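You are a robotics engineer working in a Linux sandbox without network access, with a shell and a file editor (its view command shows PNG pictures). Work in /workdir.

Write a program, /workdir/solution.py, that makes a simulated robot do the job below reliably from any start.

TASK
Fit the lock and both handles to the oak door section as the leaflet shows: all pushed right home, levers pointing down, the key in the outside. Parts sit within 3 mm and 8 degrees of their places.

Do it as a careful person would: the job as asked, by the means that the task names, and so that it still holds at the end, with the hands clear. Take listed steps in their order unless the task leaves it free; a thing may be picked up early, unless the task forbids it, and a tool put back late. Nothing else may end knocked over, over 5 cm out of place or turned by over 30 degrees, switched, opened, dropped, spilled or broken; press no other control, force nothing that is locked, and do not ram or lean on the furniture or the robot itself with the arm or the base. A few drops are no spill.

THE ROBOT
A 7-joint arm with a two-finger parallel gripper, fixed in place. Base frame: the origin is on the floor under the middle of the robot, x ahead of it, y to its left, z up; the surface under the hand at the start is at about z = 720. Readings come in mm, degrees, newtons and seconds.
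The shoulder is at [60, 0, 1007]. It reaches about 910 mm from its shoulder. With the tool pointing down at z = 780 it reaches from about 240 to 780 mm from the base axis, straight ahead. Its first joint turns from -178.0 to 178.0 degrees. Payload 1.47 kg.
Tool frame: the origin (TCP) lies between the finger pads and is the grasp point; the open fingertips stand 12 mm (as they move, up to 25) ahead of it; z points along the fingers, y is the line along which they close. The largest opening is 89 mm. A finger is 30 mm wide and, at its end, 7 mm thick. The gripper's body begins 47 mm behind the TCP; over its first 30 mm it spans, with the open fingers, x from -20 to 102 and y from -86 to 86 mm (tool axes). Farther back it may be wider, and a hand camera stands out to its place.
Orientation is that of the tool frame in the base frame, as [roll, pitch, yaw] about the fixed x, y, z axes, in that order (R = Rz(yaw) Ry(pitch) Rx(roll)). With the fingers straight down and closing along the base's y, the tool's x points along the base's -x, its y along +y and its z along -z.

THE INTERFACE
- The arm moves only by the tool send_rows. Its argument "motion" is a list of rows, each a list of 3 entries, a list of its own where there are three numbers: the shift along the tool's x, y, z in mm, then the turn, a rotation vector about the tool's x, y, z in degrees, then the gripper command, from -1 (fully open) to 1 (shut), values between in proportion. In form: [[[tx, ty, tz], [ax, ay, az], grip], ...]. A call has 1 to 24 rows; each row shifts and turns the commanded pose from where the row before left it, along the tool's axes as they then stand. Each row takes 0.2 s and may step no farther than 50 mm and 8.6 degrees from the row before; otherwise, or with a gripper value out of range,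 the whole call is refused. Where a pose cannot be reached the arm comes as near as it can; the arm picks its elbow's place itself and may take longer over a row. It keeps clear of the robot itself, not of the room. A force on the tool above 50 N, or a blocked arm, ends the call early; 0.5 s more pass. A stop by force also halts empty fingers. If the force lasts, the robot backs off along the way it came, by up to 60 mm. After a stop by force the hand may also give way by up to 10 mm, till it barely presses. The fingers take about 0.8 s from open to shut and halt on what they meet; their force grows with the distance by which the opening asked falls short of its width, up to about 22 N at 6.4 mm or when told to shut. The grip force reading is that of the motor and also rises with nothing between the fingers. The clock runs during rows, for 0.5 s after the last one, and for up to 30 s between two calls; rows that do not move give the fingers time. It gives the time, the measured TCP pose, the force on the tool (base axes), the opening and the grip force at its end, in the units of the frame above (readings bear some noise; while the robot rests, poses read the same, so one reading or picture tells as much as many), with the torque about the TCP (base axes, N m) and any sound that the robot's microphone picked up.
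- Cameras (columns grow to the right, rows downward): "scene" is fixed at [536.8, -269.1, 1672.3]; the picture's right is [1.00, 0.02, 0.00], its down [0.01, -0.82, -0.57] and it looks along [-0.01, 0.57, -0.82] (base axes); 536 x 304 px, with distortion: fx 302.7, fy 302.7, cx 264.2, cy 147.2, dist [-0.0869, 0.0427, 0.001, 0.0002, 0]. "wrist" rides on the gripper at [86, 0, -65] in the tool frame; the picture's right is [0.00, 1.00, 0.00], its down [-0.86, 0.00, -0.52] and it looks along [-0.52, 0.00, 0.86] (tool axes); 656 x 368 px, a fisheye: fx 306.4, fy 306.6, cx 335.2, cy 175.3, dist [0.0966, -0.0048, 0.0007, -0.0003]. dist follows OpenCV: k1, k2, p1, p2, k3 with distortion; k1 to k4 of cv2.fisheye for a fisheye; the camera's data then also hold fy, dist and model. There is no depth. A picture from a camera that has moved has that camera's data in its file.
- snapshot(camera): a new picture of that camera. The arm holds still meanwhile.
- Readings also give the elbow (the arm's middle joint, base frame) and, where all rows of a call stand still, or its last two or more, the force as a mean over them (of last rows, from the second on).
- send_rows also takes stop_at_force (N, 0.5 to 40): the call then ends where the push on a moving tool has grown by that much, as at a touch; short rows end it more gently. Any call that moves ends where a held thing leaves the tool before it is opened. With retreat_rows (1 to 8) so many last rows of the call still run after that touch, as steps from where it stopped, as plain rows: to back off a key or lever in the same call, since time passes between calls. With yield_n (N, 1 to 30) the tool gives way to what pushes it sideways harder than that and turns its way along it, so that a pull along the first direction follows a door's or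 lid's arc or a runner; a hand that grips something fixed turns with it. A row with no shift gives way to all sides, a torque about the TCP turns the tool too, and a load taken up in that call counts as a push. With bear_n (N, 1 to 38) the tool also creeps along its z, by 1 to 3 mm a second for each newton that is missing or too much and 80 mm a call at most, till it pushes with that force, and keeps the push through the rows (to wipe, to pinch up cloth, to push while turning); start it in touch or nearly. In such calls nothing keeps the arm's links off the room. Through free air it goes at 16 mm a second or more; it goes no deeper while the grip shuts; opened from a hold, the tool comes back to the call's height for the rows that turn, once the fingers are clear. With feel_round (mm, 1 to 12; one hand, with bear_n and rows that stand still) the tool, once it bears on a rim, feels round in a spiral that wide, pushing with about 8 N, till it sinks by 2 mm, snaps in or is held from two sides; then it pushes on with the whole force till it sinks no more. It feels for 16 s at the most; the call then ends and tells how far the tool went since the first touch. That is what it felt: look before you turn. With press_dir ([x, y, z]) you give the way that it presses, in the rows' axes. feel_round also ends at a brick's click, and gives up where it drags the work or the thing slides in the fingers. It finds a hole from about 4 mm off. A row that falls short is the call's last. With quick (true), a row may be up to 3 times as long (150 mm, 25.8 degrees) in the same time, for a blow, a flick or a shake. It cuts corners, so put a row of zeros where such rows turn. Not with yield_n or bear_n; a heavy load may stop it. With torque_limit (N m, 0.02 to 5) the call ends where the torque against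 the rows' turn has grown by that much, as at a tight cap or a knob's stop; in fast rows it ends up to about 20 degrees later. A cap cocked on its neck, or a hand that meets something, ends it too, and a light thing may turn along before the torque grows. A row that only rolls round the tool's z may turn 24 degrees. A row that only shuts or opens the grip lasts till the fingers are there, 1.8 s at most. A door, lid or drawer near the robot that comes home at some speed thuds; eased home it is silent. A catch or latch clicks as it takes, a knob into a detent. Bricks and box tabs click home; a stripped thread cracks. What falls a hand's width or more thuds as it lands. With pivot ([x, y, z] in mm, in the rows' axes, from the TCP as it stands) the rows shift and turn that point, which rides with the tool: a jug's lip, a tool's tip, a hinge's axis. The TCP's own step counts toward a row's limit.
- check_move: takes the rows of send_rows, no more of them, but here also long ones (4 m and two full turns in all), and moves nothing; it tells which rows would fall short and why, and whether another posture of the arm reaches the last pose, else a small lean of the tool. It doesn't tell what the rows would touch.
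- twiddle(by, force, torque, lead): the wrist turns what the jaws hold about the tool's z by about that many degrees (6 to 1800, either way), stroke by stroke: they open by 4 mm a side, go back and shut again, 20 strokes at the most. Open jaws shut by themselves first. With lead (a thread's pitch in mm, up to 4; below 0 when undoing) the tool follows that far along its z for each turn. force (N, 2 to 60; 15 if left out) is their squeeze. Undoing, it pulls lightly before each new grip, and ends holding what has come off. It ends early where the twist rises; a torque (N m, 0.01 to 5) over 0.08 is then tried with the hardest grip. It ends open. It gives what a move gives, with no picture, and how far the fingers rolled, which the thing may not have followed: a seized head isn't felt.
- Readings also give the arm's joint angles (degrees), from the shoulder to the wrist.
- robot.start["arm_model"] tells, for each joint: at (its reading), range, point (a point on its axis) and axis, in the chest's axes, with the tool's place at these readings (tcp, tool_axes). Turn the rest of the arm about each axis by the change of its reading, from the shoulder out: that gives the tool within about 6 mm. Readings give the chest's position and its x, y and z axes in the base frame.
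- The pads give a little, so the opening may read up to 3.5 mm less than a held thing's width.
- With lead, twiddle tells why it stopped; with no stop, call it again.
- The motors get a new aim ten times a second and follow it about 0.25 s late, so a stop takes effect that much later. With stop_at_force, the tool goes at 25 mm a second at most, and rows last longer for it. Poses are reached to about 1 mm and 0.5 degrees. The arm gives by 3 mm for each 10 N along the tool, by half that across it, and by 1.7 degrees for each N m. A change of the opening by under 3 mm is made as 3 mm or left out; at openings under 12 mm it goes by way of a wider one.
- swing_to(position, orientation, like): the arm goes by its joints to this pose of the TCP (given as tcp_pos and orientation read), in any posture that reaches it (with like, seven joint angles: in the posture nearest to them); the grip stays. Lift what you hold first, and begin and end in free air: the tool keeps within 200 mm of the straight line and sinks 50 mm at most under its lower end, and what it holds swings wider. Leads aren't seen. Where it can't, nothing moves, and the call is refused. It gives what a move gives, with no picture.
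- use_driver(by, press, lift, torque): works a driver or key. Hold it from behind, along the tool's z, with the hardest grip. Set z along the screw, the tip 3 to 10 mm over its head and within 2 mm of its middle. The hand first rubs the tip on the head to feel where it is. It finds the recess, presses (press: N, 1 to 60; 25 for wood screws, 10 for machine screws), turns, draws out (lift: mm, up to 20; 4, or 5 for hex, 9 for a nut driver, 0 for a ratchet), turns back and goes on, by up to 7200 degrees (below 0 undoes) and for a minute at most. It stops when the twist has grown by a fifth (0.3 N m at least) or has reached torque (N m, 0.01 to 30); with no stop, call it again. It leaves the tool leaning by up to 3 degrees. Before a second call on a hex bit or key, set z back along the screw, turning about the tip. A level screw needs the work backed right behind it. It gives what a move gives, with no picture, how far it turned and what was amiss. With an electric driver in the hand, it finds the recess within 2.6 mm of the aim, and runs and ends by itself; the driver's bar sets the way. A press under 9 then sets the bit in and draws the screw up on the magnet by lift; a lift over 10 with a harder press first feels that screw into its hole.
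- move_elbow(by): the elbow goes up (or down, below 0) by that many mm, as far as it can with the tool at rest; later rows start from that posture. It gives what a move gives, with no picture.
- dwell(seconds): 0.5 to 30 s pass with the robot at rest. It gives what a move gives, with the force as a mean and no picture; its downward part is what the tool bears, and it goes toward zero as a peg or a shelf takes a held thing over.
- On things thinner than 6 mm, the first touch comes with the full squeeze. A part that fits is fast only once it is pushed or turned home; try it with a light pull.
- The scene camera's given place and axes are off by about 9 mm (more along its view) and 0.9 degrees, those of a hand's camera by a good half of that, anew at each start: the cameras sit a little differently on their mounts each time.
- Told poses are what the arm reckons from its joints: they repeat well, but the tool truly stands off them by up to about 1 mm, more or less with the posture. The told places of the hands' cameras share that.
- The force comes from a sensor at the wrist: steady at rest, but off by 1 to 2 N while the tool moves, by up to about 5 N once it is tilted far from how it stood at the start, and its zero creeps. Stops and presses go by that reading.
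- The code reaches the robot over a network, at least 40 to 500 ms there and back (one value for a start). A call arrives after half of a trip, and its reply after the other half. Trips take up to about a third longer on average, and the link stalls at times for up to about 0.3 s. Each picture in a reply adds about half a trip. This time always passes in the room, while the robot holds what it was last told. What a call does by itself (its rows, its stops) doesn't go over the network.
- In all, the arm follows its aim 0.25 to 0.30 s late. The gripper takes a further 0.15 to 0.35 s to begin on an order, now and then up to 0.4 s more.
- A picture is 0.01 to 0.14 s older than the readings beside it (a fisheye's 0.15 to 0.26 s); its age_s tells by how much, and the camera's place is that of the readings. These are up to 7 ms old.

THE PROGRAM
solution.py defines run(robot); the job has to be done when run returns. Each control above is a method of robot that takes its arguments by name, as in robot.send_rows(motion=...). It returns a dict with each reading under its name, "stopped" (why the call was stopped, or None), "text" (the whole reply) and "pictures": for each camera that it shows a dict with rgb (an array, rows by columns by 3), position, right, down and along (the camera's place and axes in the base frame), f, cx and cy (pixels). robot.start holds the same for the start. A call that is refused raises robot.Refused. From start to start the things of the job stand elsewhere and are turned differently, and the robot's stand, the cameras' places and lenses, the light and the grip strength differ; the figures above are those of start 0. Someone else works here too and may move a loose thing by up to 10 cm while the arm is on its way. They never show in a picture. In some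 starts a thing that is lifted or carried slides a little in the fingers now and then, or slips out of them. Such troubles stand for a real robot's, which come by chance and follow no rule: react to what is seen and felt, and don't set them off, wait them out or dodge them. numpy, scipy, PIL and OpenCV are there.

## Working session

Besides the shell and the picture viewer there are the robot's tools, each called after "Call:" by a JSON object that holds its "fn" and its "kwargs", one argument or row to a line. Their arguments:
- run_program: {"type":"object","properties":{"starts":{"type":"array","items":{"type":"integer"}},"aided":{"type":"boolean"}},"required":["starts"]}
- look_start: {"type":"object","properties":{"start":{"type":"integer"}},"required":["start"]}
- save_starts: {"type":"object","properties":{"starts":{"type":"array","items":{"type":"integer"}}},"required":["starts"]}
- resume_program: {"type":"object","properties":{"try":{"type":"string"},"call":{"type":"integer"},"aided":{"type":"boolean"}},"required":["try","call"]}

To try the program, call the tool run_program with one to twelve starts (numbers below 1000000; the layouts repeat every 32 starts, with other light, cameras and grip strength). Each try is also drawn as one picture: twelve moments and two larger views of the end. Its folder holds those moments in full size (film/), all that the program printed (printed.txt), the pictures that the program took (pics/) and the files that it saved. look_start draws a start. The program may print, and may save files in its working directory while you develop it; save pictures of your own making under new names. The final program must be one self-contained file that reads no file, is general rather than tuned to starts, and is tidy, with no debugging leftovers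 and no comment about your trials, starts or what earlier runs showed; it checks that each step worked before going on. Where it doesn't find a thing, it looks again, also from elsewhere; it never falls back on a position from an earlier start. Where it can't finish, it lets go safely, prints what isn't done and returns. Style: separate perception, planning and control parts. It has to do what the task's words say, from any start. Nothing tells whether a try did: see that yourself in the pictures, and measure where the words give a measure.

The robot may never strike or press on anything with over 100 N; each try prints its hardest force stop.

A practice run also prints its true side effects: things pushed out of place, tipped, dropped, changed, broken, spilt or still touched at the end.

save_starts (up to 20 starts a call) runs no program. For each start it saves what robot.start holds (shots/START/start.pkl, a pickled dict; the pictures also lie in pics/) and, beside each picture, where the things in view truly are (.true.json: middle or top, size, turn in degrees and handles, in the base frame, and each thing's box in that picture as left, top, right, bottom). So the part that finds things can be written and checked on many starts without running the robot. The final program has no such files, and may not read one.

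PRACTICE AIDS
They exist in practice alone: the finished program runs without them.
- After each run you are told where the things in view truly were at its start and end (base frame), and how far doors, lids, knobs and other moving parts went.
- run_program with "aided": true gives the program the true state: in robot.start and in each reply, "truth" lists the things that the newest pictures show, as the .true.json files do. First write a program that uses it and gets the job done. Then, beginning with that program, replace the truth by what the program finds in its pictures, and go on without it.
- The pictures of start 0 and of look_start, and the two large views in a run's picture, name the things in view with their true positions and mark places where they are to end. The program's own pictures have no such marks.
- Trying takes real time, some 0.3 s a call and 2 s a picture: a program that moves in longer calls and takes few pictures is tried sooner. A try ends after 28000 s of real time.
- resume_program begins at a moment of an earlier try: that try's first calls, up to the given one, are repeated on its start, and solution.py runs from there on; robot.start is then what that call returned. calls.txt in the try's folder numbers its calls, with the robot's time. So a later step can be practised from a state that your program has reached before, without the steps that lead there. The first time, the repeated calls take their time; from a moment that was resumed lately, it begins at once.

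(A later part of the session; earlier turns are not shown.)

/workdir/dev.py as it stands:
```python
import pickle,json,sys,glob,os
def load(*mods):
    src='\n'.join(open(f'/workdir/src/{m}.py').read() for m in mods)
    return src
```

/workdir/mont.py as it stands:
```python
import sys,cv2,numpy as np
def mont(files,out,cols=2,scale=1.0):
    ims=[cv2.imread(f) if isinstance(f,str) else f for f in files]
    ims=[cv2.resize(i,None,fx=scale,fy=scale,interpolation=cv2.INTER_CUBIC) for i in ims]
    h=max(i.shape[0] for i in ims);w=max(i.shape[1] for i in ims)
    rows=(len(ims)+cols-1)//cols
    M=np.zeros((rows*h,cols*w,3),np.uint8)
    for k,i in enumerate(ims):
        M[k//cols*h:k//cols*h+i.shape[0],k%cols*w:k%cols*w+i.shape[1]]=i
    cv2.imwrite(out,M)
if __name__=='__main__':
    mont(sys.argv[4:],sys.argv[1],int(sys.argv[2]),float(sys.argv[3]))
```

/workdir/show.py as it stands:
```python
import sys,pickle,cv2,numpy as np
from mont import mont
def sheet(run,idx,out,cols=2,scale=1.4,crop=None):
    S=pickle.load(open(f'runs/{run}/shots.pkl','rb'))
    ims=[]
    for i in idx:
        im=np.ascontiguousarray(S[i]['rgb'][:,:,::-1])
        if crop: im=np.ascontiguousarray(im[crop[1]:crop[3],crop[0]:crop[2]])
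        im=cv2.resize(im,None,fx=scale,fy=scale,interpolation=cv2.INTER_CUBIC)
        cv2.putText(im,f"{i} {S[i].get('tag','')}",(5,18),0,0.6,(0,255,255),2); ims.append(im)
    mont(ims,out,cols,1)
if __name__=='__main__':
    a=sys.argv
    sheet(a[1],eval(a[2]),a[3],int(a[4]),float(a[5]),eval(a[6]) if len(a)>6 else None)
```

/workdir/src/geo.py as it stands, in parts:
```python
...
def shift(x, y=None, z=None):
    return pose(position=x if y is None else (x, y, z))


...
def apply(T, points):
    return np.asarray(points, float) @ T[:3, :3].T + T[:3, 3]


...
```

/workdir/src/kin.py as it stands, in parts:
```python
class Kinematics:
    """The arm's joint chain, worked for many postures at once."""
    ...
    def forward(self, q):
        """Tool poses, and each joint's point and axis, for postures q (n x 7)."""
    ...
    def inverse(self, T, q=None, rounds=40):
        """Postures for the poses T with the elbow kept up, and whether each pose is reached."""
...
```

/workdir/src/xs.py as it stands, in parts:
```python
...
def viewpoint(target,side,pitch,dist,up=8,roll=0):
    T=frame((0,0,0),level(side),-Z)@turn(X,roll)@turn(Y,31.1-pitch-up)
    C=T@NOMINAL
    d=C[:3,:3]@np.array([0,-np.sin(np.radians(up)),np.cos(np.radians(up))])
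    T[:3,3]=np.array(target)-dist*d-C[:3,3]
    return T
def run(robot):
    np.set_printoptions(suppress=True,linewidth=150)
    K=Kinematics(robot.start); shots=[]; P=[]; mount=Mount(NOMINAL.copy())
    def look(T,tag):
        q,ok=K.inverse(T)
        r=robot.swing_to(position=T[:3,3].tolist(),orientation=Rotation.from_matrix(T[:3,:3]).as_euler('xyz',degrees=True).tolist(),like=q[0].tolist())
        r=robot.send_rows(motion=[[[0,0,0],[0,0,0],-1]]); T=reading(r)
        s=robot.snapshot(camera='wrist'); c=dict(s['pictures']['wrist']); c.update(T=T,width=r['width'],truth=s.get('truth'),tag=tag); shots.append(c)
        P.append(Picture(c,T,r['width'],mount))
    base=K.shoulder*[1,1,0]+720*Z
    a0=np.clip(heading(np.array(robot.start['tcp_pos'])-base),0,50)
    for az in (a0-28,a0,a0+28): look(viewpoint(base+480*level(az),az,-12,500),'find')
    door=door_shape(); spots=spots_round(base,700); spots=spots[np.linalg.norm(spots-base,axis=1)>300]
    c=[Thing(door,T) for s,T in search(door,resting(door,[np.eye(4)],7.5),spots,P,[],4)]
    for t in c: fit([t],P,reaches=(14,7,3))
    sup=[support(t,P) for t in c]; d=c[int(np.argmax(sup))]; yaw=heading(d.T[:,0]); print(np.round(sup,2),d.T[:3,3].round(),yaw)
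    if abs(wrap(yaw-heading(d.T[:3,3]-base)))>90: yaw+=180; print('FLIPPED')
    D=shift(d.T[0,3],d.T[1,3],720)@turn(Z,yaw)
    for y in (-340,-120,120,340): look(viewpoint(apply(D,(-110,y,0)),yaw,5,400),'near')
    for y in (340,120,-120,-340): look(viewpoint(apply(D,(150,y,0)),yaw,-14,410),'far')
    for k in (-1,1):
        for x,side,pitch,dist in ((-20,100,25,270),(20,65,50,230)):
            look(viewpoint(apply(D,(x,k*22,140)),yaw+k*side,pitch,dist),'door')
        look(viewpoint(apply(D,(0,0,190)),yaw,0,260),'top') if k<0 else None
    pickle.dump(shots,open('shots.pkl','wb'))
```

View /workdir/v/a.png

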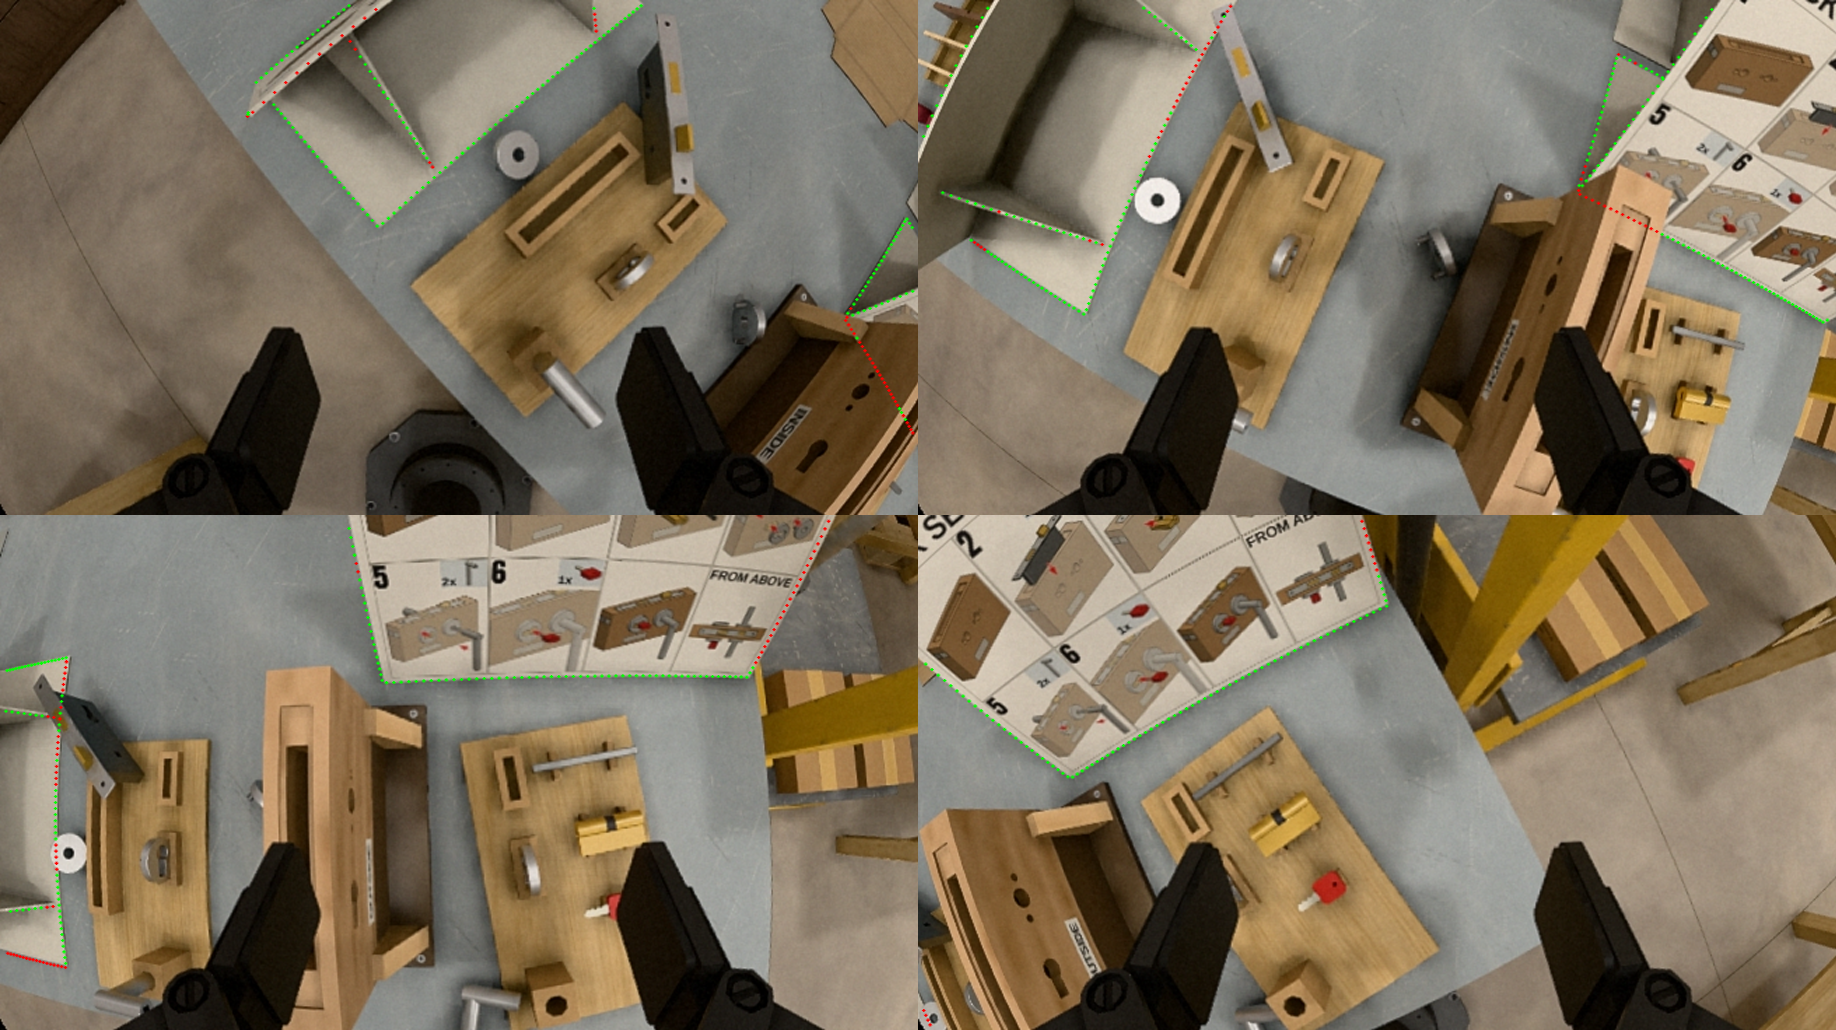

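```bash
cd /workdir; cat > t13.py <<'E'
from lab import *
exec(load('kin')); exec(load('xs').split('def run')[0])
st=pickle.load(open('shots/3/start.pkl','rb')); K=Kinematics(st)
D=shift(468,-47,720)
for y in (-340,-120,120,340):
    T=viewpoint(apply(D,(-110,y,0)),0,5,400); q,ok=K.inverse(T); print(T[:3,3],q,ok,K.forward(q)[1][0,3:].ravel())
print(st['arm_model'])
E
python3 t13.py; cat runs/016_start3/calls.txt
```

```text
[ 330.84 -386.88 1030.59] [[-61.88  -8.22   0.01 118.76  18.1   61.92 -69.41]] [ True] [  64.71   -8.86 1304.51  228.71 -315.77 1256.92  228.71 -315.77 1256.92  284.28 -386.84 1172.97]
[ 330.84 -166.88 1030.59] [[-38.99 -44.73   0.01 148.14  12.69  62.91 -43.43]] [ True] [ -71.31  106.28 1252.11  201.69 -114.66 1248.09  201.69 -114.66 1248.09  284.28 -166.84 1172.97]
[ 330.84   73.12 1030.59] [[ 19.64 -56.41   0.   154.19  -6.6   65.26  21.5 ]] [ True] [-142.56  -72.3  1212.81  186.98   45.3  1243.28  186.98   45.3  1243.28  284.28   73.16 1172.97]
[ 330.84  293.12 1030.59] [[ 54.76 -24.07  -0.02 133.67 -16.9   60.8   61.78]] [ True] [  18.71  -58.51 1295.94  220.02  226.24 1254.08  220.02  226.24 1254.08  284.28  293.16 1172.97]
{'at': [42.02, -3.05, 0.43, 90.45, 0.01, 92.55, -137.43], 'range': [[-175.0, 175.0], [-116.0, 118.0], [-175.0, 175.0], [-3.0, 181.0], [-175.0, 175.0], [-95.0, 178.0], [-175.0, 175.0]], 'point': [[60.0, 0.0, 0.0], [60.0, 0.0, 0.0], [48.4, -10.5, 292.6], [87.1, 24.9, 295.4], [337.0, 253.5, 388.4], [337.0, 253.5, 388.4], [393.1, 304.8, 291.4]], 'axis': [[0.0, 0.0, 1.0], [-0.6693, 0.743, 0.0], [-0.0396, -0.0357, 0.9986], [-0.6748, 0.738, -0.0004], [0.7372, 0.6742, 0.0454], [-0.6748, 0.738, -0.0002], [0.0008, 0.0004, -1.0]], 'slides': [False, False, False, False, False, False, False], 'tcp': [393.2, 304.9, 141.6], 'tool_axes': [[-1.0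, 0.0023, -0.0008], [0.0023, 1.0, 0.0004], [0.0008, 0.0004, -1.0]]}
1 3.7 s swing_to
2 4.8 s send_rows
3 5.2 s snapshot
4 7.3 s swing_to
5 8.5 s send_rows
6 9.0 s snapshot
7 10.9 s swing_to
8 12.0 s send_rows
9 12.5 s snapshot
10 17.0 s swing_to
11 18.2 s send_rows
12 18.6 s snapshot
```

```bash
cd /workdir; python3 - <<'E'
s=open('src/xs.py').read().split('def run')[0]
s+='''def run(robot):
    np.set_printoptions(suppress=True,linewidth=150)
    K=Kinematics(robot.start)
    def swing(q):
        T=K.forward(np.array(q,float))[0][0]
        try:
            r=robot.swing_to(position=T[:3,3].tolist(),orientation=Rotation.from_matrix(T[:3,:3]).as_euler('xyz',degrees=True).tolist(),like=list(map(float,q)))
            return 'ok'+str(int(np.abs(np.array(r['joint angles'])-q).max()))+('' if not r['stopped'] else 'STOP')
        except robot.Refused as e: return 'NO'
    for j1 in (-40,0,50):
        for j2,j4,j6 in ((-30,130,70),(-45,130,85),(-60,130,100),(-30,140,62),(-45,140,60),(-30,148,60),(-45,148,63),(-45,155,65)):
            swing([j1,-10,0,110,0,70,0]); q=[j1,j2,0,j4,0,j6,0]
            print(q,K.forward(np.array(q,float))[0][0,:3,3].round(),swing(q))
'''
open('src/x9.py','w').write(s)
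E
cat src/{geo,kin,x9}.py > solution.py
```

```text
(no output)
```

Call:
{"fn": "run_program", "kwargs": {
  "starts": [3],
  "aided": true
}}

```text
start 3: the program ran to its end; ended at 96 s after 48 calls; force stops 0; side effects: none; picture: runs/017_start3/film.png
truly, at the start (base frame, mm): sash lock middle [512.0, 298.0, 772.0], turned -95.0 degrees; square spindle middle [563.0, -392.0, 747.0], turned -89.0 degrees; lock cylinder middle [488.0, -403.0, 751.0], turned -89.0 degrees; lever rose middle [372.0, 133.0, 731.0], turned 95.0 degrees; keyhole plate middle [494.0, 204.0, 754.0], turned -95.0 degrees; steel lever middle [278.0, 54.0, 729.0], turned 40.0 degrees; lever rose middle [265.0, -223.0, 745.0], turned -4.0 degrees; keyhole plate middle [466.0, -318.0, 754.0], turned -89.0 degrees; steel lever middle [364.0, -235.0, 734.0], turned -4.0 degrees; door key middle [413.0, -392.0, 747.0], turned -89.0 degrees; leaflet middle [500.0, 501.0, 838.0], turned 180.0 degrees; lock board middle [478.0, 251.0, 752.0], turned -95.0 degrees
truly, at the end (base frame, mm): sash lock middle [512.0, 298.0, 772.0], turned -95.0 degrees; square spindle middle [563.0, -392.0, 747.0], turned -89.0 degrees; lock cylinder middle [488.0, -403.0, 751.0], turned -89.0 degrees; lever rose middle [372.0, 133.0, 731.0], turned 95.0 degrees; keyhole plate middle [494.0, 204.0, 754.0], turned -95.0 degrees; steel lever middle [278.0, 54.0, 729.0], turned 40.0 degrees; lever rose middle [265.0, -223.0, 745.0], turned -4.0 degrees; keyhole plate middle [466.0, -318.0, 754.0], turned -89.0 degrees; steel lever middle [364.0, -235.0, 734.0], turned -4.0 degrees; door key middle [413.0, -392.0, 747.0], turned -89.0 degrees; lock board middle [478.0, 251.0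, 752.0], turned -95.0 degrees; leaflet middle [500.0, 501.0, 838.0], turned 180.0 degrees
[-40, -30, 0, 130, 0, 70, 0] [ 341. -236. 1074.] ok1
[-40, -45, 0, 130, 0, 85, 0] [ 276. -181. 1128.] NO
[-40, -60, 0, 130, 0, 100, 0] [ 202. -119. 1159.] NO
[-40, -30, 0, 140, 0, 62, 0] [ 333. -229. 1009.] ok2
[-40, -45, 0, 140, 0, 60, 0] [ 329. -226. 1107.] NO
[-40, -30, 0, 148, 0, 60, 0] [ 307. -207.  951.] ok1
[-40, -45, 0, 148, 0, 63, 0] [ 301. -202. 1029.] NO
[-40, -45, 0, 155, 0, 65, 0] [ 271. -177.  968.] NO
[0, -30, 0, 130, 0, 70, 0] [ 427.   -0. 1074.] ok0
[0, -45, 0, 130, 0, 85, 0] [ 342.   -0. 1128.] ok0
[0, -60, 0, 130, 0, 100, 0] [ 246.   -0. 1159.] ok0
[0, -30, 0, 140, 0, 62, 0] [ 417.   -0. 1009.] ok0
[0, -45, 0, 140, 0, 60, 0] [ 411.   -0. 1107.] ok0
[0, -30, 0, 148, 0, 60, 0] [382.  -0. 951.] ok0
[0, -45, 0, 148, 0, 63, 0] [ 375.   -0. 1029.] ok0
[0, -45, 0, 155, 0, 65, 0] [335.  -0. 968.] ok0
[50, -30, 0, 130, 0, 70, 0] [ 296.  281. 1074.] ok0
[50, -45, 0, 130, 0, 85, 0] [ 241.  216. 1128.] ok1
[50, -60, 0, 130, 0, 100, 0] [ 179.  142. 1159.] ok1
[50, -30, 0, 140, 0, 62, 0] [ 289.  273. 1009.] ok1
[50, -45, 0, 140, 0, 60, 0] [ 286.  269. 1107.] ok1
[50, -30, 0, 148, 0, 60, 0] [267. 247. 951.] ok2
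[50, -45, 0, 148, 0, 63, 0] [ 262.  241. 1029.] ok1
[50, -45, 0, 155, 0, 65, 0] [237. 211. 968.] ok1
```

```bash
cd /workdir; sed -i "s/look(viewpoint(apply(D,(-110,y,0)),yaw,5,400),'near')/look(viewpoint(apply(D,(-100,y,0)),yaw,16,400),'near')/" src/xs.py
sed -i "s/        q,ok=K.inverse(T)$/        q,ok=K.inverse(T)\n        if not ok[0] or q[0,1]<-33: print('skip',tag,q.round()); return/" src/xs.py
cat src/{geo,shape,models,cam,fit,kin,xs}.py > solution.py
```

```text
(no output)
```

Call:
{"fn": "run_program", "kwargs": {
  "starts": [3],
  "aided": true
}}

```text
start 3: the program crashed; ended at 0 s after 0 calls; force stops 0; side effects: none; picture: runs/018_start3/film.png
truly, at the start (base frame, mm): sash lock middle [512.0, 298.0, 772.0], turned -95.0 degrees; square spindle middle [563.0, -392.0, 747.0], turned -89.0 degrees; lock cylinder middle [488.0, -403.0, 751.0], turned -89.0 degrees; lever rose middle [372.0, 133.0, 731.0], turned 95.0 degrees; keyhole plate middle [494.0, 204.0, 754.0], turned -95.0 degrees; steel lever middle [278.0, 54.0, 729.0], turned 40.0 degrees; lever rose middle [265.0, -223.0, 745.0], turned -4.0 degrees; keyhole plate middle [466.0, -318.0, 754.0], turned -89.0 degrees; steel lever middle [364.0, -235.0, 734.0], turned -4.0 degrees; door key middle [413.0, -392.0, 747.0], turned -89.0 degrees; leaflet middle [500.0, 501.0, 838.0], turned 180.0 degrees; lock board middle [478.0, 251.0, 752.0], turned -95.0 degrees
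truly, at the end (base frame, mm): sash lock middle [512.0, 298.0, 772.0], turned -95.0 degrees; square spindle middle [563.0, -392.0, 747.0], turned -89.0 degrees; lock cylinder middle [488.0, -403.0, 751.0], turned -89.0 degrees; lever rose middle [372.0, 133.0, 731.0], turned 95.0 degrees; keyhole plate middle [494.0, 204.0, 754.0], turned -95.0 degrees; steel lever middle [278.0, 54.0, 729.0], turned 40.0 degrees; lever rose middle [265.0, -223.0, 745.0], turned -4.0 degrees; keyhole plate middle [466.0, -318.0, 754.0], turned -89.0 degrees; steel lever middle [364.0, -235.0, 734.0], turned -4.0 degrees; door key middle [413.0, -392.0, 747.0], turned -89.0 degrees; leaflet middle [500.0, 501.0, 838.0], turned 180.0 degrees; lock board middle [478.0, 251.0, 752.0], turned -95.0 degrees
skip find [[ 15. -55.   0. 150.  -0.  50.   0.]]
skip find [[ 43. -55.   0. 150.  -0.  50.   0.]]
skip find [[ 71. -55.   0. 150.  -0.  50.   0.]]
Traceback (most recent call last):
  File "solution.py", line 727, in run
    sup=[support(t,P) for t in c]; d=c[int(np.argmax(sup))]; yaw=heading(d.T[:,0]); print(np.round(sup,2),d.T[:3,3].round(),yaw)
                                           ~~~~~~~~~^^^^^
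ValueError: attempt to get argmax of an empty sequence
```

```bash
cd /workdir; r=$(ls runs | tail -1); rm v/a.png; python3 show.py $r "range(16)" v/a.png 4 0.75
```

```text
Traceback (most recent call last):
  File "/workdir/show.py", line 14, in <module>
    sheet(a[1],eval(a[2]),a[3],int(a[4]),float(a[5]),eval(a[6]) if len(a)>6 else None)
    ~~~~~^^^^^^^^^^^^^^^^^^^^^^^^^^^^^^^^^^^^^^^^^^^^^^^^^^^^^^^^^^^^^^^^^^^^^^^^^^^^^
  File "/workdir/show.py", line 4, in sheet
    S=pickle.load(open(f'runs/{run}/shots.pkl','rb'))
                  ~~~~^^^^^^^^^^^^^^^^^^^^^^^^^^^^^^
FileNotFoundError: [Errno 2] No such file or directory: 'runs/018_start3/shots.pkl'
```

View /workdir/v/a.png

```text
The path /workdir/v/a.png does not exist. Please provide a valid path.
```

```bash
cd /workdir; sed -i "s/look(viewpoint(base+480\*level(az),az,-12,500),'find')/look(viewpoint(base+500*level(az),az,2,500),'find')/" src/xs.py
cat src/{geo,shape,models,cam,fit,kin,xs}.py > solution.py
```

```text
(no output)
```

Call:
{"fn": "run_program", "kwargs": {
  "starts": [3],
  "aided": true
}}

```text
start 3: the program ran to its end; ended at 69 s after 45 calls; force stops 0; side effects: none; picture: runs/019_start3/film.png
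truly, at the start (base frame, mm): sash lock middle [512.0, 298.0, 772.0], turned -95.0 degrees; square spindle middle [563.0, -392.0, 747.0], turned -89.0 degrees; lock cylinder middle [488.0, -403.0, 751.0], turned -89.0 degrees; lever rose middle [372.0, 133.0, 731.0], turned 95.0 degrees; keyhole plate middle [494.0, 204.0, 754.0], turned -95.0 degrees; steel lever middle [278.0, 54.0, 729.0], turned 40.0 degrees; lever rose middle [265.0, -223.0, 745.0], turned -4.0 degrees; keyhole plate middle [466.0, -318.0, 754.0], turned -89.0 degrees; steel lever middle [364.0, -235.0, 734.0], turned -4.0 degrees; door key middle [413.0, -392.0, 747.0], turned -89.0 degrees; leaflet middle [500.0, 501.0, 838.0], turned 180.0 degrees; lock board middle [478.0, 251.0, 752.0], turned -95.0 degrees
truly, at the end (base frame, mm): sash lock middle [512.0, 298.0, 772.0], turned -95.0 degrees; square spindle middle [563.0, -392.0, 747.0], turned -89.0 degrees; lock cylinder middle [488.0, -403.0, 751.0], turned -89.0 degrees; lever rose middle [372.0, 133.0, 731.0], turned 95.0 degrees; keyhole plate middle [494.0, 204.0, 754.0], turned -95.0 degrees; steel lever middle [278.0, 54.0, 729.0], turned 40.0 degrees; lever rose middle [265.0, -223.0, 745.0], turned -4.0 degrees; keyhole plate middle [466.0, -318.0, 754.0], turned -89.0 degrees; steel lever middle [364.0, -235.0, 734.0], turned -4.0 degrees; door key middle [413.0, -392.0, 747.0], turned -89.0 degrees; lock board middle [478.0, 251.0, 752.0], turned -95.0 degrees; leaflet middle [723.0, -299.0, 853.0], turned -89.0 degrees
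[0.44 0.26 0.47 0.25] [466. -48. 903.] -0.37399729138217325
skip top [[-10. -43.   0. 143.   4.  57. -11.]]
```

```bash
cd /workdir; r=$(ls runs | tail -1); python3 show.py $r "range(16)" v/a.png 4 0.75
```

```text
Traceback (most recent call last):
  File "/workdir/show.py", line 14, in <module>
    sheet(a[1],eval(a[2]),a[3],int(a[4]),float(a[5]),eval(a[6]) if len(a)>6 else None)
    ~~~~~^^^^^^^^^^^^^^^^^^^^^^^^^^^^^^^^^^^^^^^^^^^^^^^^^^^^^^^^^^^^^^^^^^^^^^^^^^^^^
  File "/workdir/show.py", line 7, in sheet
    im=np.ascontiguousarray(S[i]['rgb'][:,:,::-1])
                            ~^^^
IndexError: list index out of range
```

View /workdir/v/a.png

```text
The path /workdir/v/a.png does not exist. Please provide a valid path.
```

```bash
cd /workdir && ls && ls src runs && wc -l src/*.py && cat src/geo.py src/shape.py src/models.py
```

```text
cal0.pkl
cal1.pkl
corr0.npy
dev.py
door0.npy
lab.py
mont.py
mount0.npy
pics
pm.py
rect.py
runs
shots
show.py
solution.py
src
start0
t1.py
t10.py
t11.py
t12.py
t13.py
t2.py
t3.py
t4.py
t5.py
t6.py
t7.py
t8.py
t9.py
v
runs:
002_start1
004_start0
005_start0
006_start0
007_start0
008_start0
009_start0
010_start0
011_start0
012_start0
013_start0
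014_start0
015_start1
016_start3
017_start3
018_start3
019_start3

src:
cam.py
fit.py
geo.py
kin.py
models.py
old_cam.py
old_fit.py
old_shape.py
shape.py
x0.py
x1.py
x2.py
x3.py
x4.py
x5.py
x6.py
x7.py
x8.py
x9.py
xarm.py
xs.py
  130 src/cam.py
  114 src/fit.py
   78 src/geo.py
   55 src/kin.py
  141 src/models.py
  100 src/old_cam.py
   34 src/old_fit.py
  122 src/old_shape.py
  183 src/shape.py
   46 src/x0.py
   28 src/x1.py
   29 src/x2.py
   27 src/x3.py
   28 src/x4.py
   17 src/x5.py
   17 src/x6.py
   18 src/x7.py
   22 src/x8.py
   22 src/x9.py
   74 src/xarm.py
   35 src/xs.py
 1320 total
import itertools
from functools import cached_property, lru_cache

import cv2
import numpy as np
from scipy.spatial.transform import Rotation

# =============================================================================
# Geometry: poses are 4x4 matrices, lengths are mm, angles are degrees
# =============================================================================

X, Y, Z = np.eye(3)


def unit(v):
    v = np.asarray(v, float)
    return v / np.maximum(np.linalg.norm(v, axis=-1, keepdims=True), 1e-12)


def pose(rotation=np.eye(3), position=(0, 0, 0)):
    T = np.eye(4)
    T[:3, :3], T[:3, 3] = rotation, position
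    return T


def shift(x, y=None, z=None):
    return pose(position=x if y is None else (x, y, z))


def turn(axis, angle):
    return pose(cv2.Rodrigues(np.radians(angle) * np.asarray(axis, float))[0])


def twist(step):
    """The pose given by a shift and a rotation vector."""
    return pose(cv2.Rodrigues(np.radians(np.asarray(step[3:6], float)))[0], step[:3])


def untwist(T):
    return np.r_[T[:3, 3], Rotation.from_matrix(T[:3, :3]).as_rotvec(degrees=True)]


def inv(T):
    return pose(T[:3, :3].T, -T[:3, :3].T @ T[:3, 3])


def apply(T, points):
    return np.asarray(points, float) @ T[:3, :3].T + T[:3, 3]


def frame(position, x, z):
    """The pose with this z axis whose x axis lies as near to x as it can."""
    z = unit(z)
    y = unit(np.cross(z, x))
    return pose(np.c_[np.cross(y, z), y, z], position)


def gap_between(A, B):
    """Distance and angle between two poses."""
    step = untwist(inv(A) @ B)
    return np.linalg.norm(step[:3]), np.linalg.norm(step[3:])


def blend(A, B, share):
    return A @ twist(untwist(inv(A) @ B) * share)


def heading(v):
    return np.degrees(np.arctan2(v[1], v[0]))


def level(angle):
    """The level unit vector with this heading."""
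    return np.array([np.cos(np.radians(angle)), np.sin(np.radians(angle)), 0.0])


def wrap(angle):
    return (angle + 180.0) % 360.0 - 180.0
# =============================================================================
# Shapes: convex solids, with the edges that a camera sees on them
# =============================================================================

ALONG_X = pose(np.c_[Y, Z, X])      # a sketch in (y, z), drawn out along x
ALONG_Y = pose(np.c_[X, Z, Y])      # a sketch in (x, z), drawn out along y
ALONG_Z = np.eye(4)                 # a sketch in (x, y), drawn out along z
GREY, YELLOW, RED = range(3)        # kinds of colour; oak and brass count as yellow
VIEW_DIRECTIONS = np.array([np.sqrt(1 - z * z) * level(137.5 * k) + z * Z
                            for k, z in enumerate(np.linspace(-0.995, 0.995, 200))])


def rectangle(a0, a1, b0, b1):
    return np.array([[a0, b0], [a1, b0], [a1, b1], [a0, b1]], float)


def arc(centre, radius, start=0.0, end=360.0, count=25):
    angles = np.radians(np.linspace(start, end, count))
    return np.array(centre) + radius * np.c_[np.cos(angles), np.sin(angles)]


def lift(sketch, height, plane):
    return apply(plane, np.c_[sketch, np.full(len(sketch), float(height))])


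def dotted(corners, spacing):
    """Evenly spaced points on a line through these corners, and its tangents there."""
    steps = np.diff(corners, axis=0)
    run = np.r_[0, np.cumsum(np.linalg.norm(steps, axis=1))]
    count = max(1, round(run[-1] / spacing))
    at = (np.arange(count) + 0.5) / count * run[-1]
    piece = np.searchsorted(run, at) - 1
    tangents = unit(steps[piece])
    return corners[piece] + tangents * (at - run[piece])[:, None], tangents


class Solid:
    """A convex outline drawn out from low to high."""

    def __init__(self, sketch, low, high, plane):
        sides = unit(np.roll(sketch, -1, 0) - sketch) @ np.array([[0.0, -1], [1, 0]])
        sides *= np.sign(np.sum(sides * (sketch - sketch.mean(0)), 1))[:, None]
        bottom, top = lift(sketch, low, plane), lift(sketch, high, plane)
        self.normals = np.r_[np.c_[sides, np.zeros(len(sides))], [-Z, Z]] @ plane[:3, :3].T
        self.offsets = -np.sum(self.normals * np.r_[bottom, bottom[:1], top[:1]], 1)
        self.corners = np.r_[bottom, top]
        self.centre = self.corners.mean(0)
        self.radius = np.linalg.norm(self.corners - self.centre, axis=1).max()
        self.edges = [np.array(ends) for k in range(len(sketch))
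                      for ends in ((bottom[k - 1], bottom[k]), (top[k - 1], top[k]), (bottom[k], top[k]))]

    @cached_property
    def outline(self):
        spacing = np.clip(self.radius / 8, 4, 10)
        return np.concatenate([self.corners] + [dotted(ends, spacing)[0] for ends in self.edges])

    def distance(self, points):
        """How far the points are from it at least; below zero inside."""
        return (points @ self.normals.T + self.offsets).max(-1)

    def hides(self, eye, rays, slack=0.25):
        """Which of the rays from the eye pass through it before they end."""
        rate = rays @ self.normals.T
        with np.errstate(divide="ignore", invalid="ignore"):
            at = -(self.normals @ eye + self.offsets + slack) / rate
        return np.where(rate < 0, at, 0).max(1) < np.where(rate >= 0, at, 1).min(1)


class Shape:
    """Solids, and sample points on the edges that show in pictures."""

    def __init__(self, spacing=5.0, colour=GREY):
        self.spacing, self.colour = spacing, colour
        self.solids, self.rods, self.templates = [], [], {}
        self.points, self.tangents = np.zeros((2, 0, 3))

    def line(self, corners, spacing=None):
        points, tangents = dotted(np.array(corners, float), spacing or self.spacing)
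        self.points, self.tangents = np.r_[self.points, points], np.r_[self.tangents, tangents]
        return self

    def mark(self, sketch, height, plane=ALONG_Z, spacing=None):
        """A closed outline on a face."""
        return self.line(lift(np.r_[sketch, sketch[:1]], height, plane), spacing)

    def prism(self, sketch, low, high, plane=ALONG_Z, edges=True):
        self.solids.append(Solid(np.array(sketch, float), *sorted((low, high)), plane))
        for ends in self.solids[-1].edges if edges else ():
            self.line(ends)
        return self

    def box(self, x0, x1, y0, y1, z0, z1, edges=True):
        return self.prism(rectangle(x0, x1, y0, y1), z0, z1, edges=edges)

    def rod(self, centre, radius, low, high, plane, rims=(True, True)):
        """A round rod; where its sides show depends on the view."""
        self.prism(arc(centre, radius, count=17)[:-1], low, high, plane, edges=False)
        for height in itertools.compress((low, high), rims):
            self.mark(arc(centre, radius, count=49), height, plane)
        self.rods.append((plane @ shift(*centre, 0), radius, low, high))
        return self

    @cached_property
    def outline(self):
        return np.concatenate([solid.outline for solid in self.solids])

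    @cached_property
    def centre(self):
        return (self.outline.min(0) + self.outline.max(0)) / 2

    @cached_property
    def radius(self):
        return np.linalg.norm(self.outline - self.centre, axis=1).max()

    @cached_property
    def core(self):
        """Points well inside, which show the shape's own colour from any side."""
        return np.concatenate([0.3 * solid.centre + 0.7 * solid.corners[np.linspace(0, len(solid.corners) - 1, 8).astype(int)]
                               for solid in self.solids[:2]])

    def edges(self, eye):
        """Edge points and their tangents for an eye at this place."""
        points, tangents = [self.points], [self.tangents]
        for plane, radius, low, high in self.rods:
            local = apply(inv(plane), eye)
            spread = np.degrees(np.arccos(min(1.0, radius / max(np.hypot(*local[:2]), 1e-6))))
            for side in (-spread, spread):
                ends = apply(plane, radius * level(heading(local) + side) + np.outer((low, high), Z))
                on_side, along = dotted(ends, self.spacing)
                points.append(on_side)
                tangents.append(along)
        return np.concatenate(points), np.concatenate(tangents)

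    def template(self, view, count=64):
        """A fixed number of the edge points that show from one of the VIEW_DIRECTIONS, with their tangents."""
        if view not in self.templates:
            eye = self.centre + 400 * VIEW_DIRECTIONS[view]
            points, tangents = self.edges(eye)
            shown = np.flatnonzero(~self.hides(eye, points) & (np.abs(tangents @ VIEW_DIRECTIONS[view]) < 0.9))
            self.templates[view] = np.stack([points, tangents])[:, shown[np.linspace(0, len(shown) - 1, count).astype(int)]]
        return self.templates[view]

    def hides(self, eye, points):
        """Which of the points lie behind a solid, seen from the eye."""
        hidden = np.zeros(len(points), bool)
        rays = points - eye
        ways = unit(rays)
        for solid in self.solids:
            towards = solid.centre - eye
            near = np.flatnonzero(towards @ towards - (ways @ towards) ** 2 < solid.radius ** 2)
            if len(near):
                hidden[near] |= solid.hides(eye, rays[near])
        return hidden

    def distance(self, points, limit):
        """How near the points come to the solids, if nearer than limit."""
        points = points[np.linalg.norm(points - self.centre, axis=1) < self.radius + limit]
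        for solid in self.solids if len(points) else ():
            near = points[np.linalg.norm(points - solid.centre, axis=1) < solid.radius + max(limit, 0)]
            if len(near):
                limit = min(limit, solid.distance(near).min())
        return limit


class Thing:
    """A shape at a pose."""

    def __init__(self, shape, T):
        self.shape, self.T = shape, T

    @property
    def centre(self):
        return apply(self.T, self.shape.centre)

    def distance(self, points, limit):
        return self.shape.distance(apply(inv(self.T), points), limit)

    def clearance(self, other, limit):
        """The gap to another thing, if less than limit; below zero where they overlap."""
        if np.linalg.norm(self.centre - other.centre) > self.shape.radius + other.shape.radius + limit:
            return limit
        limit = self.distance(apply(other.T, other.shape.outline), limit)
        return other.distance(apply(self.T, self.shape.outline), limit)
# =============================================================================
# Models of the hand and of the things on the bench
# =============================================================================

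FULL_OPENING = 88.8
BOARD_THICKNESS = 8.6
DOOR_HEIGHT = 190.0                 # from the bench to the door's upper edge


def fingertip(opening):
    """How far the fingertips stand ahead of the TCP; they swing on an arc."""
    return np.sqrt(55.0 ** 2 - (opening / 2 - 9) ** 2) - 30


def add_fingers(shape, opening):
    tip, pad = fingertip(opening), opening / 2
    for side in (-1, 1):
        shape.box(-15, 15, side * pad, side * (pad + 7.5), tip - 42, tip, edges=False)
        shape.box(-10.5, 10.5, side * (pad + 3), side * (pad + 13), tip - 42, tip - 11, edges=False)
        link = np.array([[pad + 3, tip - 44], [pad + 21, tip - 38], [pad + 50, tip - 68], [pad + 50, tip - 88], [10, -85]])
        shape.prism(link * (side, 1), -15, 15, ALONG_X, edges=False)
    return shape


@lru_cache(maxsize=None)
def fingers_shape(opening):
    return add_fingers(Shape(), opening)


@lru_cache(maxsize=None)
def hand_shape(opening):
    """The whole hand; all but the fingers is some mm oversize."""
    shape = add_fingers(Shape(), opening)
    shape.box(-25, 25, -57, 57, -85, -44, edges=False).box(-42, 42, -54, 54, -160, -80, edges=False)
    shape.box(-63, -30, -30, 30, -130, -80, edges=False)
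    shape.prism(arc((0, 0), 48, count=9)[:-1], -300, -160, edges=False)
    return shape.prism([[30, -142], [121, -113], [121, -57], [67, -57], [30, -112]], -20, 20, ALONG_Y, edges=False)


def keyhole(centre, radius, end, half):
    """The profile of a lock cylinder, its stem towards -x."""
    neck = np.degrees(np.arcsin(half / radius))
    return np.r_[arc(centre, radius, neck - 180, 180 - neck, 33), [[end, centre[1] + half], [end, centre[1] - half]]]


def door_shape():
    """Origin on the upper edge; x towards the spindle's end, y from the outside to the inside."""
    shape = Shape(5, YELLOW).box(-119.7, 119.7, -22.1, 22.1, -115.2, 0).box(-120, 120, -22, 22, -180, -115, edges=False)
    shape.box(-135, 135, -64.8, 64.8, -DOOR_HEIGHT, -179.5).mark(rectangle(-95.5, 95.5, -11.2, 11.2), 0)
    for side in (-1, 1):
        for outline in (arc((36, -50), 8.7), arc((17, -50), 3.25), arc((55, -50), 3.25), keyhole((-30, -50), 9.2, -55.3, 5.75)):
            shape.mark(outline, side * 22.1, ALONG_Y, 2.5)
        shape.mark(rectangle(-65.3, 5.3, -106.5, -88), side * 22.1, ALONG_Y)
        gusset = np.array([[22.1, -89.9], [31.9, -89.9], [60.5, -179.5], [22.1, -179.5]]) * (side, 1)
        shape.prism(gusset, 89.7, 112.2, ALONG_X).prism(gusset, -112.2, -89.7, ALONG_X)
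    return shape


def board_shape(row):
    """A parts board with a lever block and two disc slots in a row at this y; origin on its top."""
    shape = Shape(5, YELLOW).box(-154.8, 154.8, -89.9, 89.9, -BOARD_THICKNESS, 0).box(-124.8, -85.1, row - 19.8, row + 19.8, 0, 56.5)
    shape.mark(arc((-105, row), 10.3, 22.5, 382.5, 9), 56.5, spacing=2.5)
    for x in (20, 110):
        shape.box(x - 30.1, x + 30.1, row - 13.2, row + 13.2, 0, 12.2).mark(rectangle(x - 21.9, x + 21.9, row - 5.2, row + 5.2), 12.2)
    return shape


def lock_board_shape():
    return board_shape(-45).box(-49.7, 109.9, 33.8, 66.8, 0, 28).mark(rectangle(-40.8, 101, 42.2, 58.4), 28)


def cylinder_board_shape():
    shape = board_shape(45).box(-44, -26, -56, -28, 0, 14.5, edges=False)
    for x0, x1, y in ((19, 61, -60), (19, 61, -20), (98, 128, -60), (98, 128, 0)):
        shape.box(x0, x1, y - 4, y + 4, 0, 17.5, edges=False)
    return shape


def leaflet_shape(depth, height):
    """A leaflet on its stand; origin on the bench, the printed side towards -y."""
    foot, top = -depth / 2, depth / 2 - 37
    shape = Shape(8).prism([[foot, 0], [top, height], [top + 3, height - 2], [foot + 4, 0]], -210, 210, ALONG_X, edges=False)
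    shape.box(-210, 210, foot, -foot, 0, 1.5, edges=False)
    shape.line([[-210, foot, 2], [-210, top, height], [210, top, height], [210, foot, 2], [-210, foot, 2]])
    shape.line([[-210, foot + 6, 2], [-210, -foot, 2], [210, -foot, 2], [210, foot + 6, 2]])
    rib = [[-foot - 10, 2], [foot + 0.72 * (top - foot) + 4, 0.72 * height], [foot + 5, 2]]
    for x in (-126, 126):
        shape.prism(rib, x - 1, x + 1, ALONG_X, edges=False).line(lift(np.array(rib[:2]), x, ALONG_X))
    return shape


def lock_shape():
    """Origin on the middle of the faceplate, the latch towards +x."""
    shape = Shape(4).box(-94.7, 94.7, -11, 11, -2.5, 0).box(-69.8, 69.8, -6.5, 6.5, -74, -2.5)
    shape.prism([[-6.3, 0], [6.3, 0], [6.3, 12.7], [2.5, 12.7]], 32, 56.2, ALONG_X).mark(rectangle(-38, -4.3, -4.9, 4.9), 0)
    return shape.mark(arc((-83.2, 0), 2.2), 0, spacing=2).mark(arc((83.2, 0), 2.2), 0, spacing=2)


def cylinder_shape():
    """Origin in the middle of the round part, the stem towards -x."""
    shape = Shape(2, YELLOW).rod((0, 0), 8.27, -32.8, 32.8, ALONG_Y).box(-24.6, -6.7, -32.8, 32.8, -4.87, 4.87)
    for side in (-1, 1):
        shape.line(lift(arc((0, 0), 8.27, -140, 140), side * 4.7, ALONG_Y))
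        shape.mark(rectangle(-6.25, 2.3, -1.1, 1.1), side * 32.8, ALONG_Y, 1)
    return shape


def spindle_shape():
    return Shape(3).box(-3.9, 3.9, -54.9, 54.9, -3.9, 3.9)


def plate_shape():
    shape = Shape(2.5).rod((0, 0), 24.7, -4.8, 4.8, ALONG_Y)
    for y in (-4.8, 4.8):
        shape.mark(keyhole((7.6, 0), 9.45, -17, 6), y, ALONG_Y)
    return shape


def rose_shape():
    """Origin on the face that meets the door, the pegs towards +y."""
    shape = Shape(2.5).rod((0, 0), 24.7, -9.8, 0, ALONG_Y)
    for x in (-19.2, 19.2):
        shape.rod((x, 0), 2.75, 0, 12.4, ALONG_Y)
    return shape.mark(arc((0, 0), 7.1), 0, ALONG_Y).mark(arc((0, 0), 7.1), -9.8, ALONG_Y)


def lever_shape():
    """Origin at the socket's mouth, which faces +y; the grip points along -z."""
    shape = Shape(3).rod((0, 0), 9.3, -58.3, 0, ALONG_Y).rod((0, -46.6), 9.1, -114.5, -9.3, ALONG_Z, (True, False))
    return shape.mark(rectangle(-4.4, 4.4, -4.4, 4.4), 0, ALONG_Y, 2)


def key_shape():
    """Origin at the shoulder, the blade towards +y."""
    corners = (((7, -5.5), 0), ((-7, -5.5), 90), ((-7, -21.4), 180), ((7, -21.4), 270))
    bow = np.concatenate([arc(centre, 5.45, angle, angle + 90, 4) for centre, angle in corners])
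    shape = Shape(2, RED).prism(bow, -3.9, 3.9, edges=False).prism(bow * 0.9 - (0, 1.3), -3, 3, edges=False)
    for z in (-3.9, 3.9):
        shape.mark(bow, z).mark(arc((0, -19.7), 2.1), z)
    shape.box(-4.3, 4.4, 0, 25.4, -1, 1, edges=False).line([[4.5, 0, 0], [4.5, 4, 0]])
    return shape.line([[-4.3, 0, 0], [-4.3, 22.4, 0], [0, 25.4, 0]])
```

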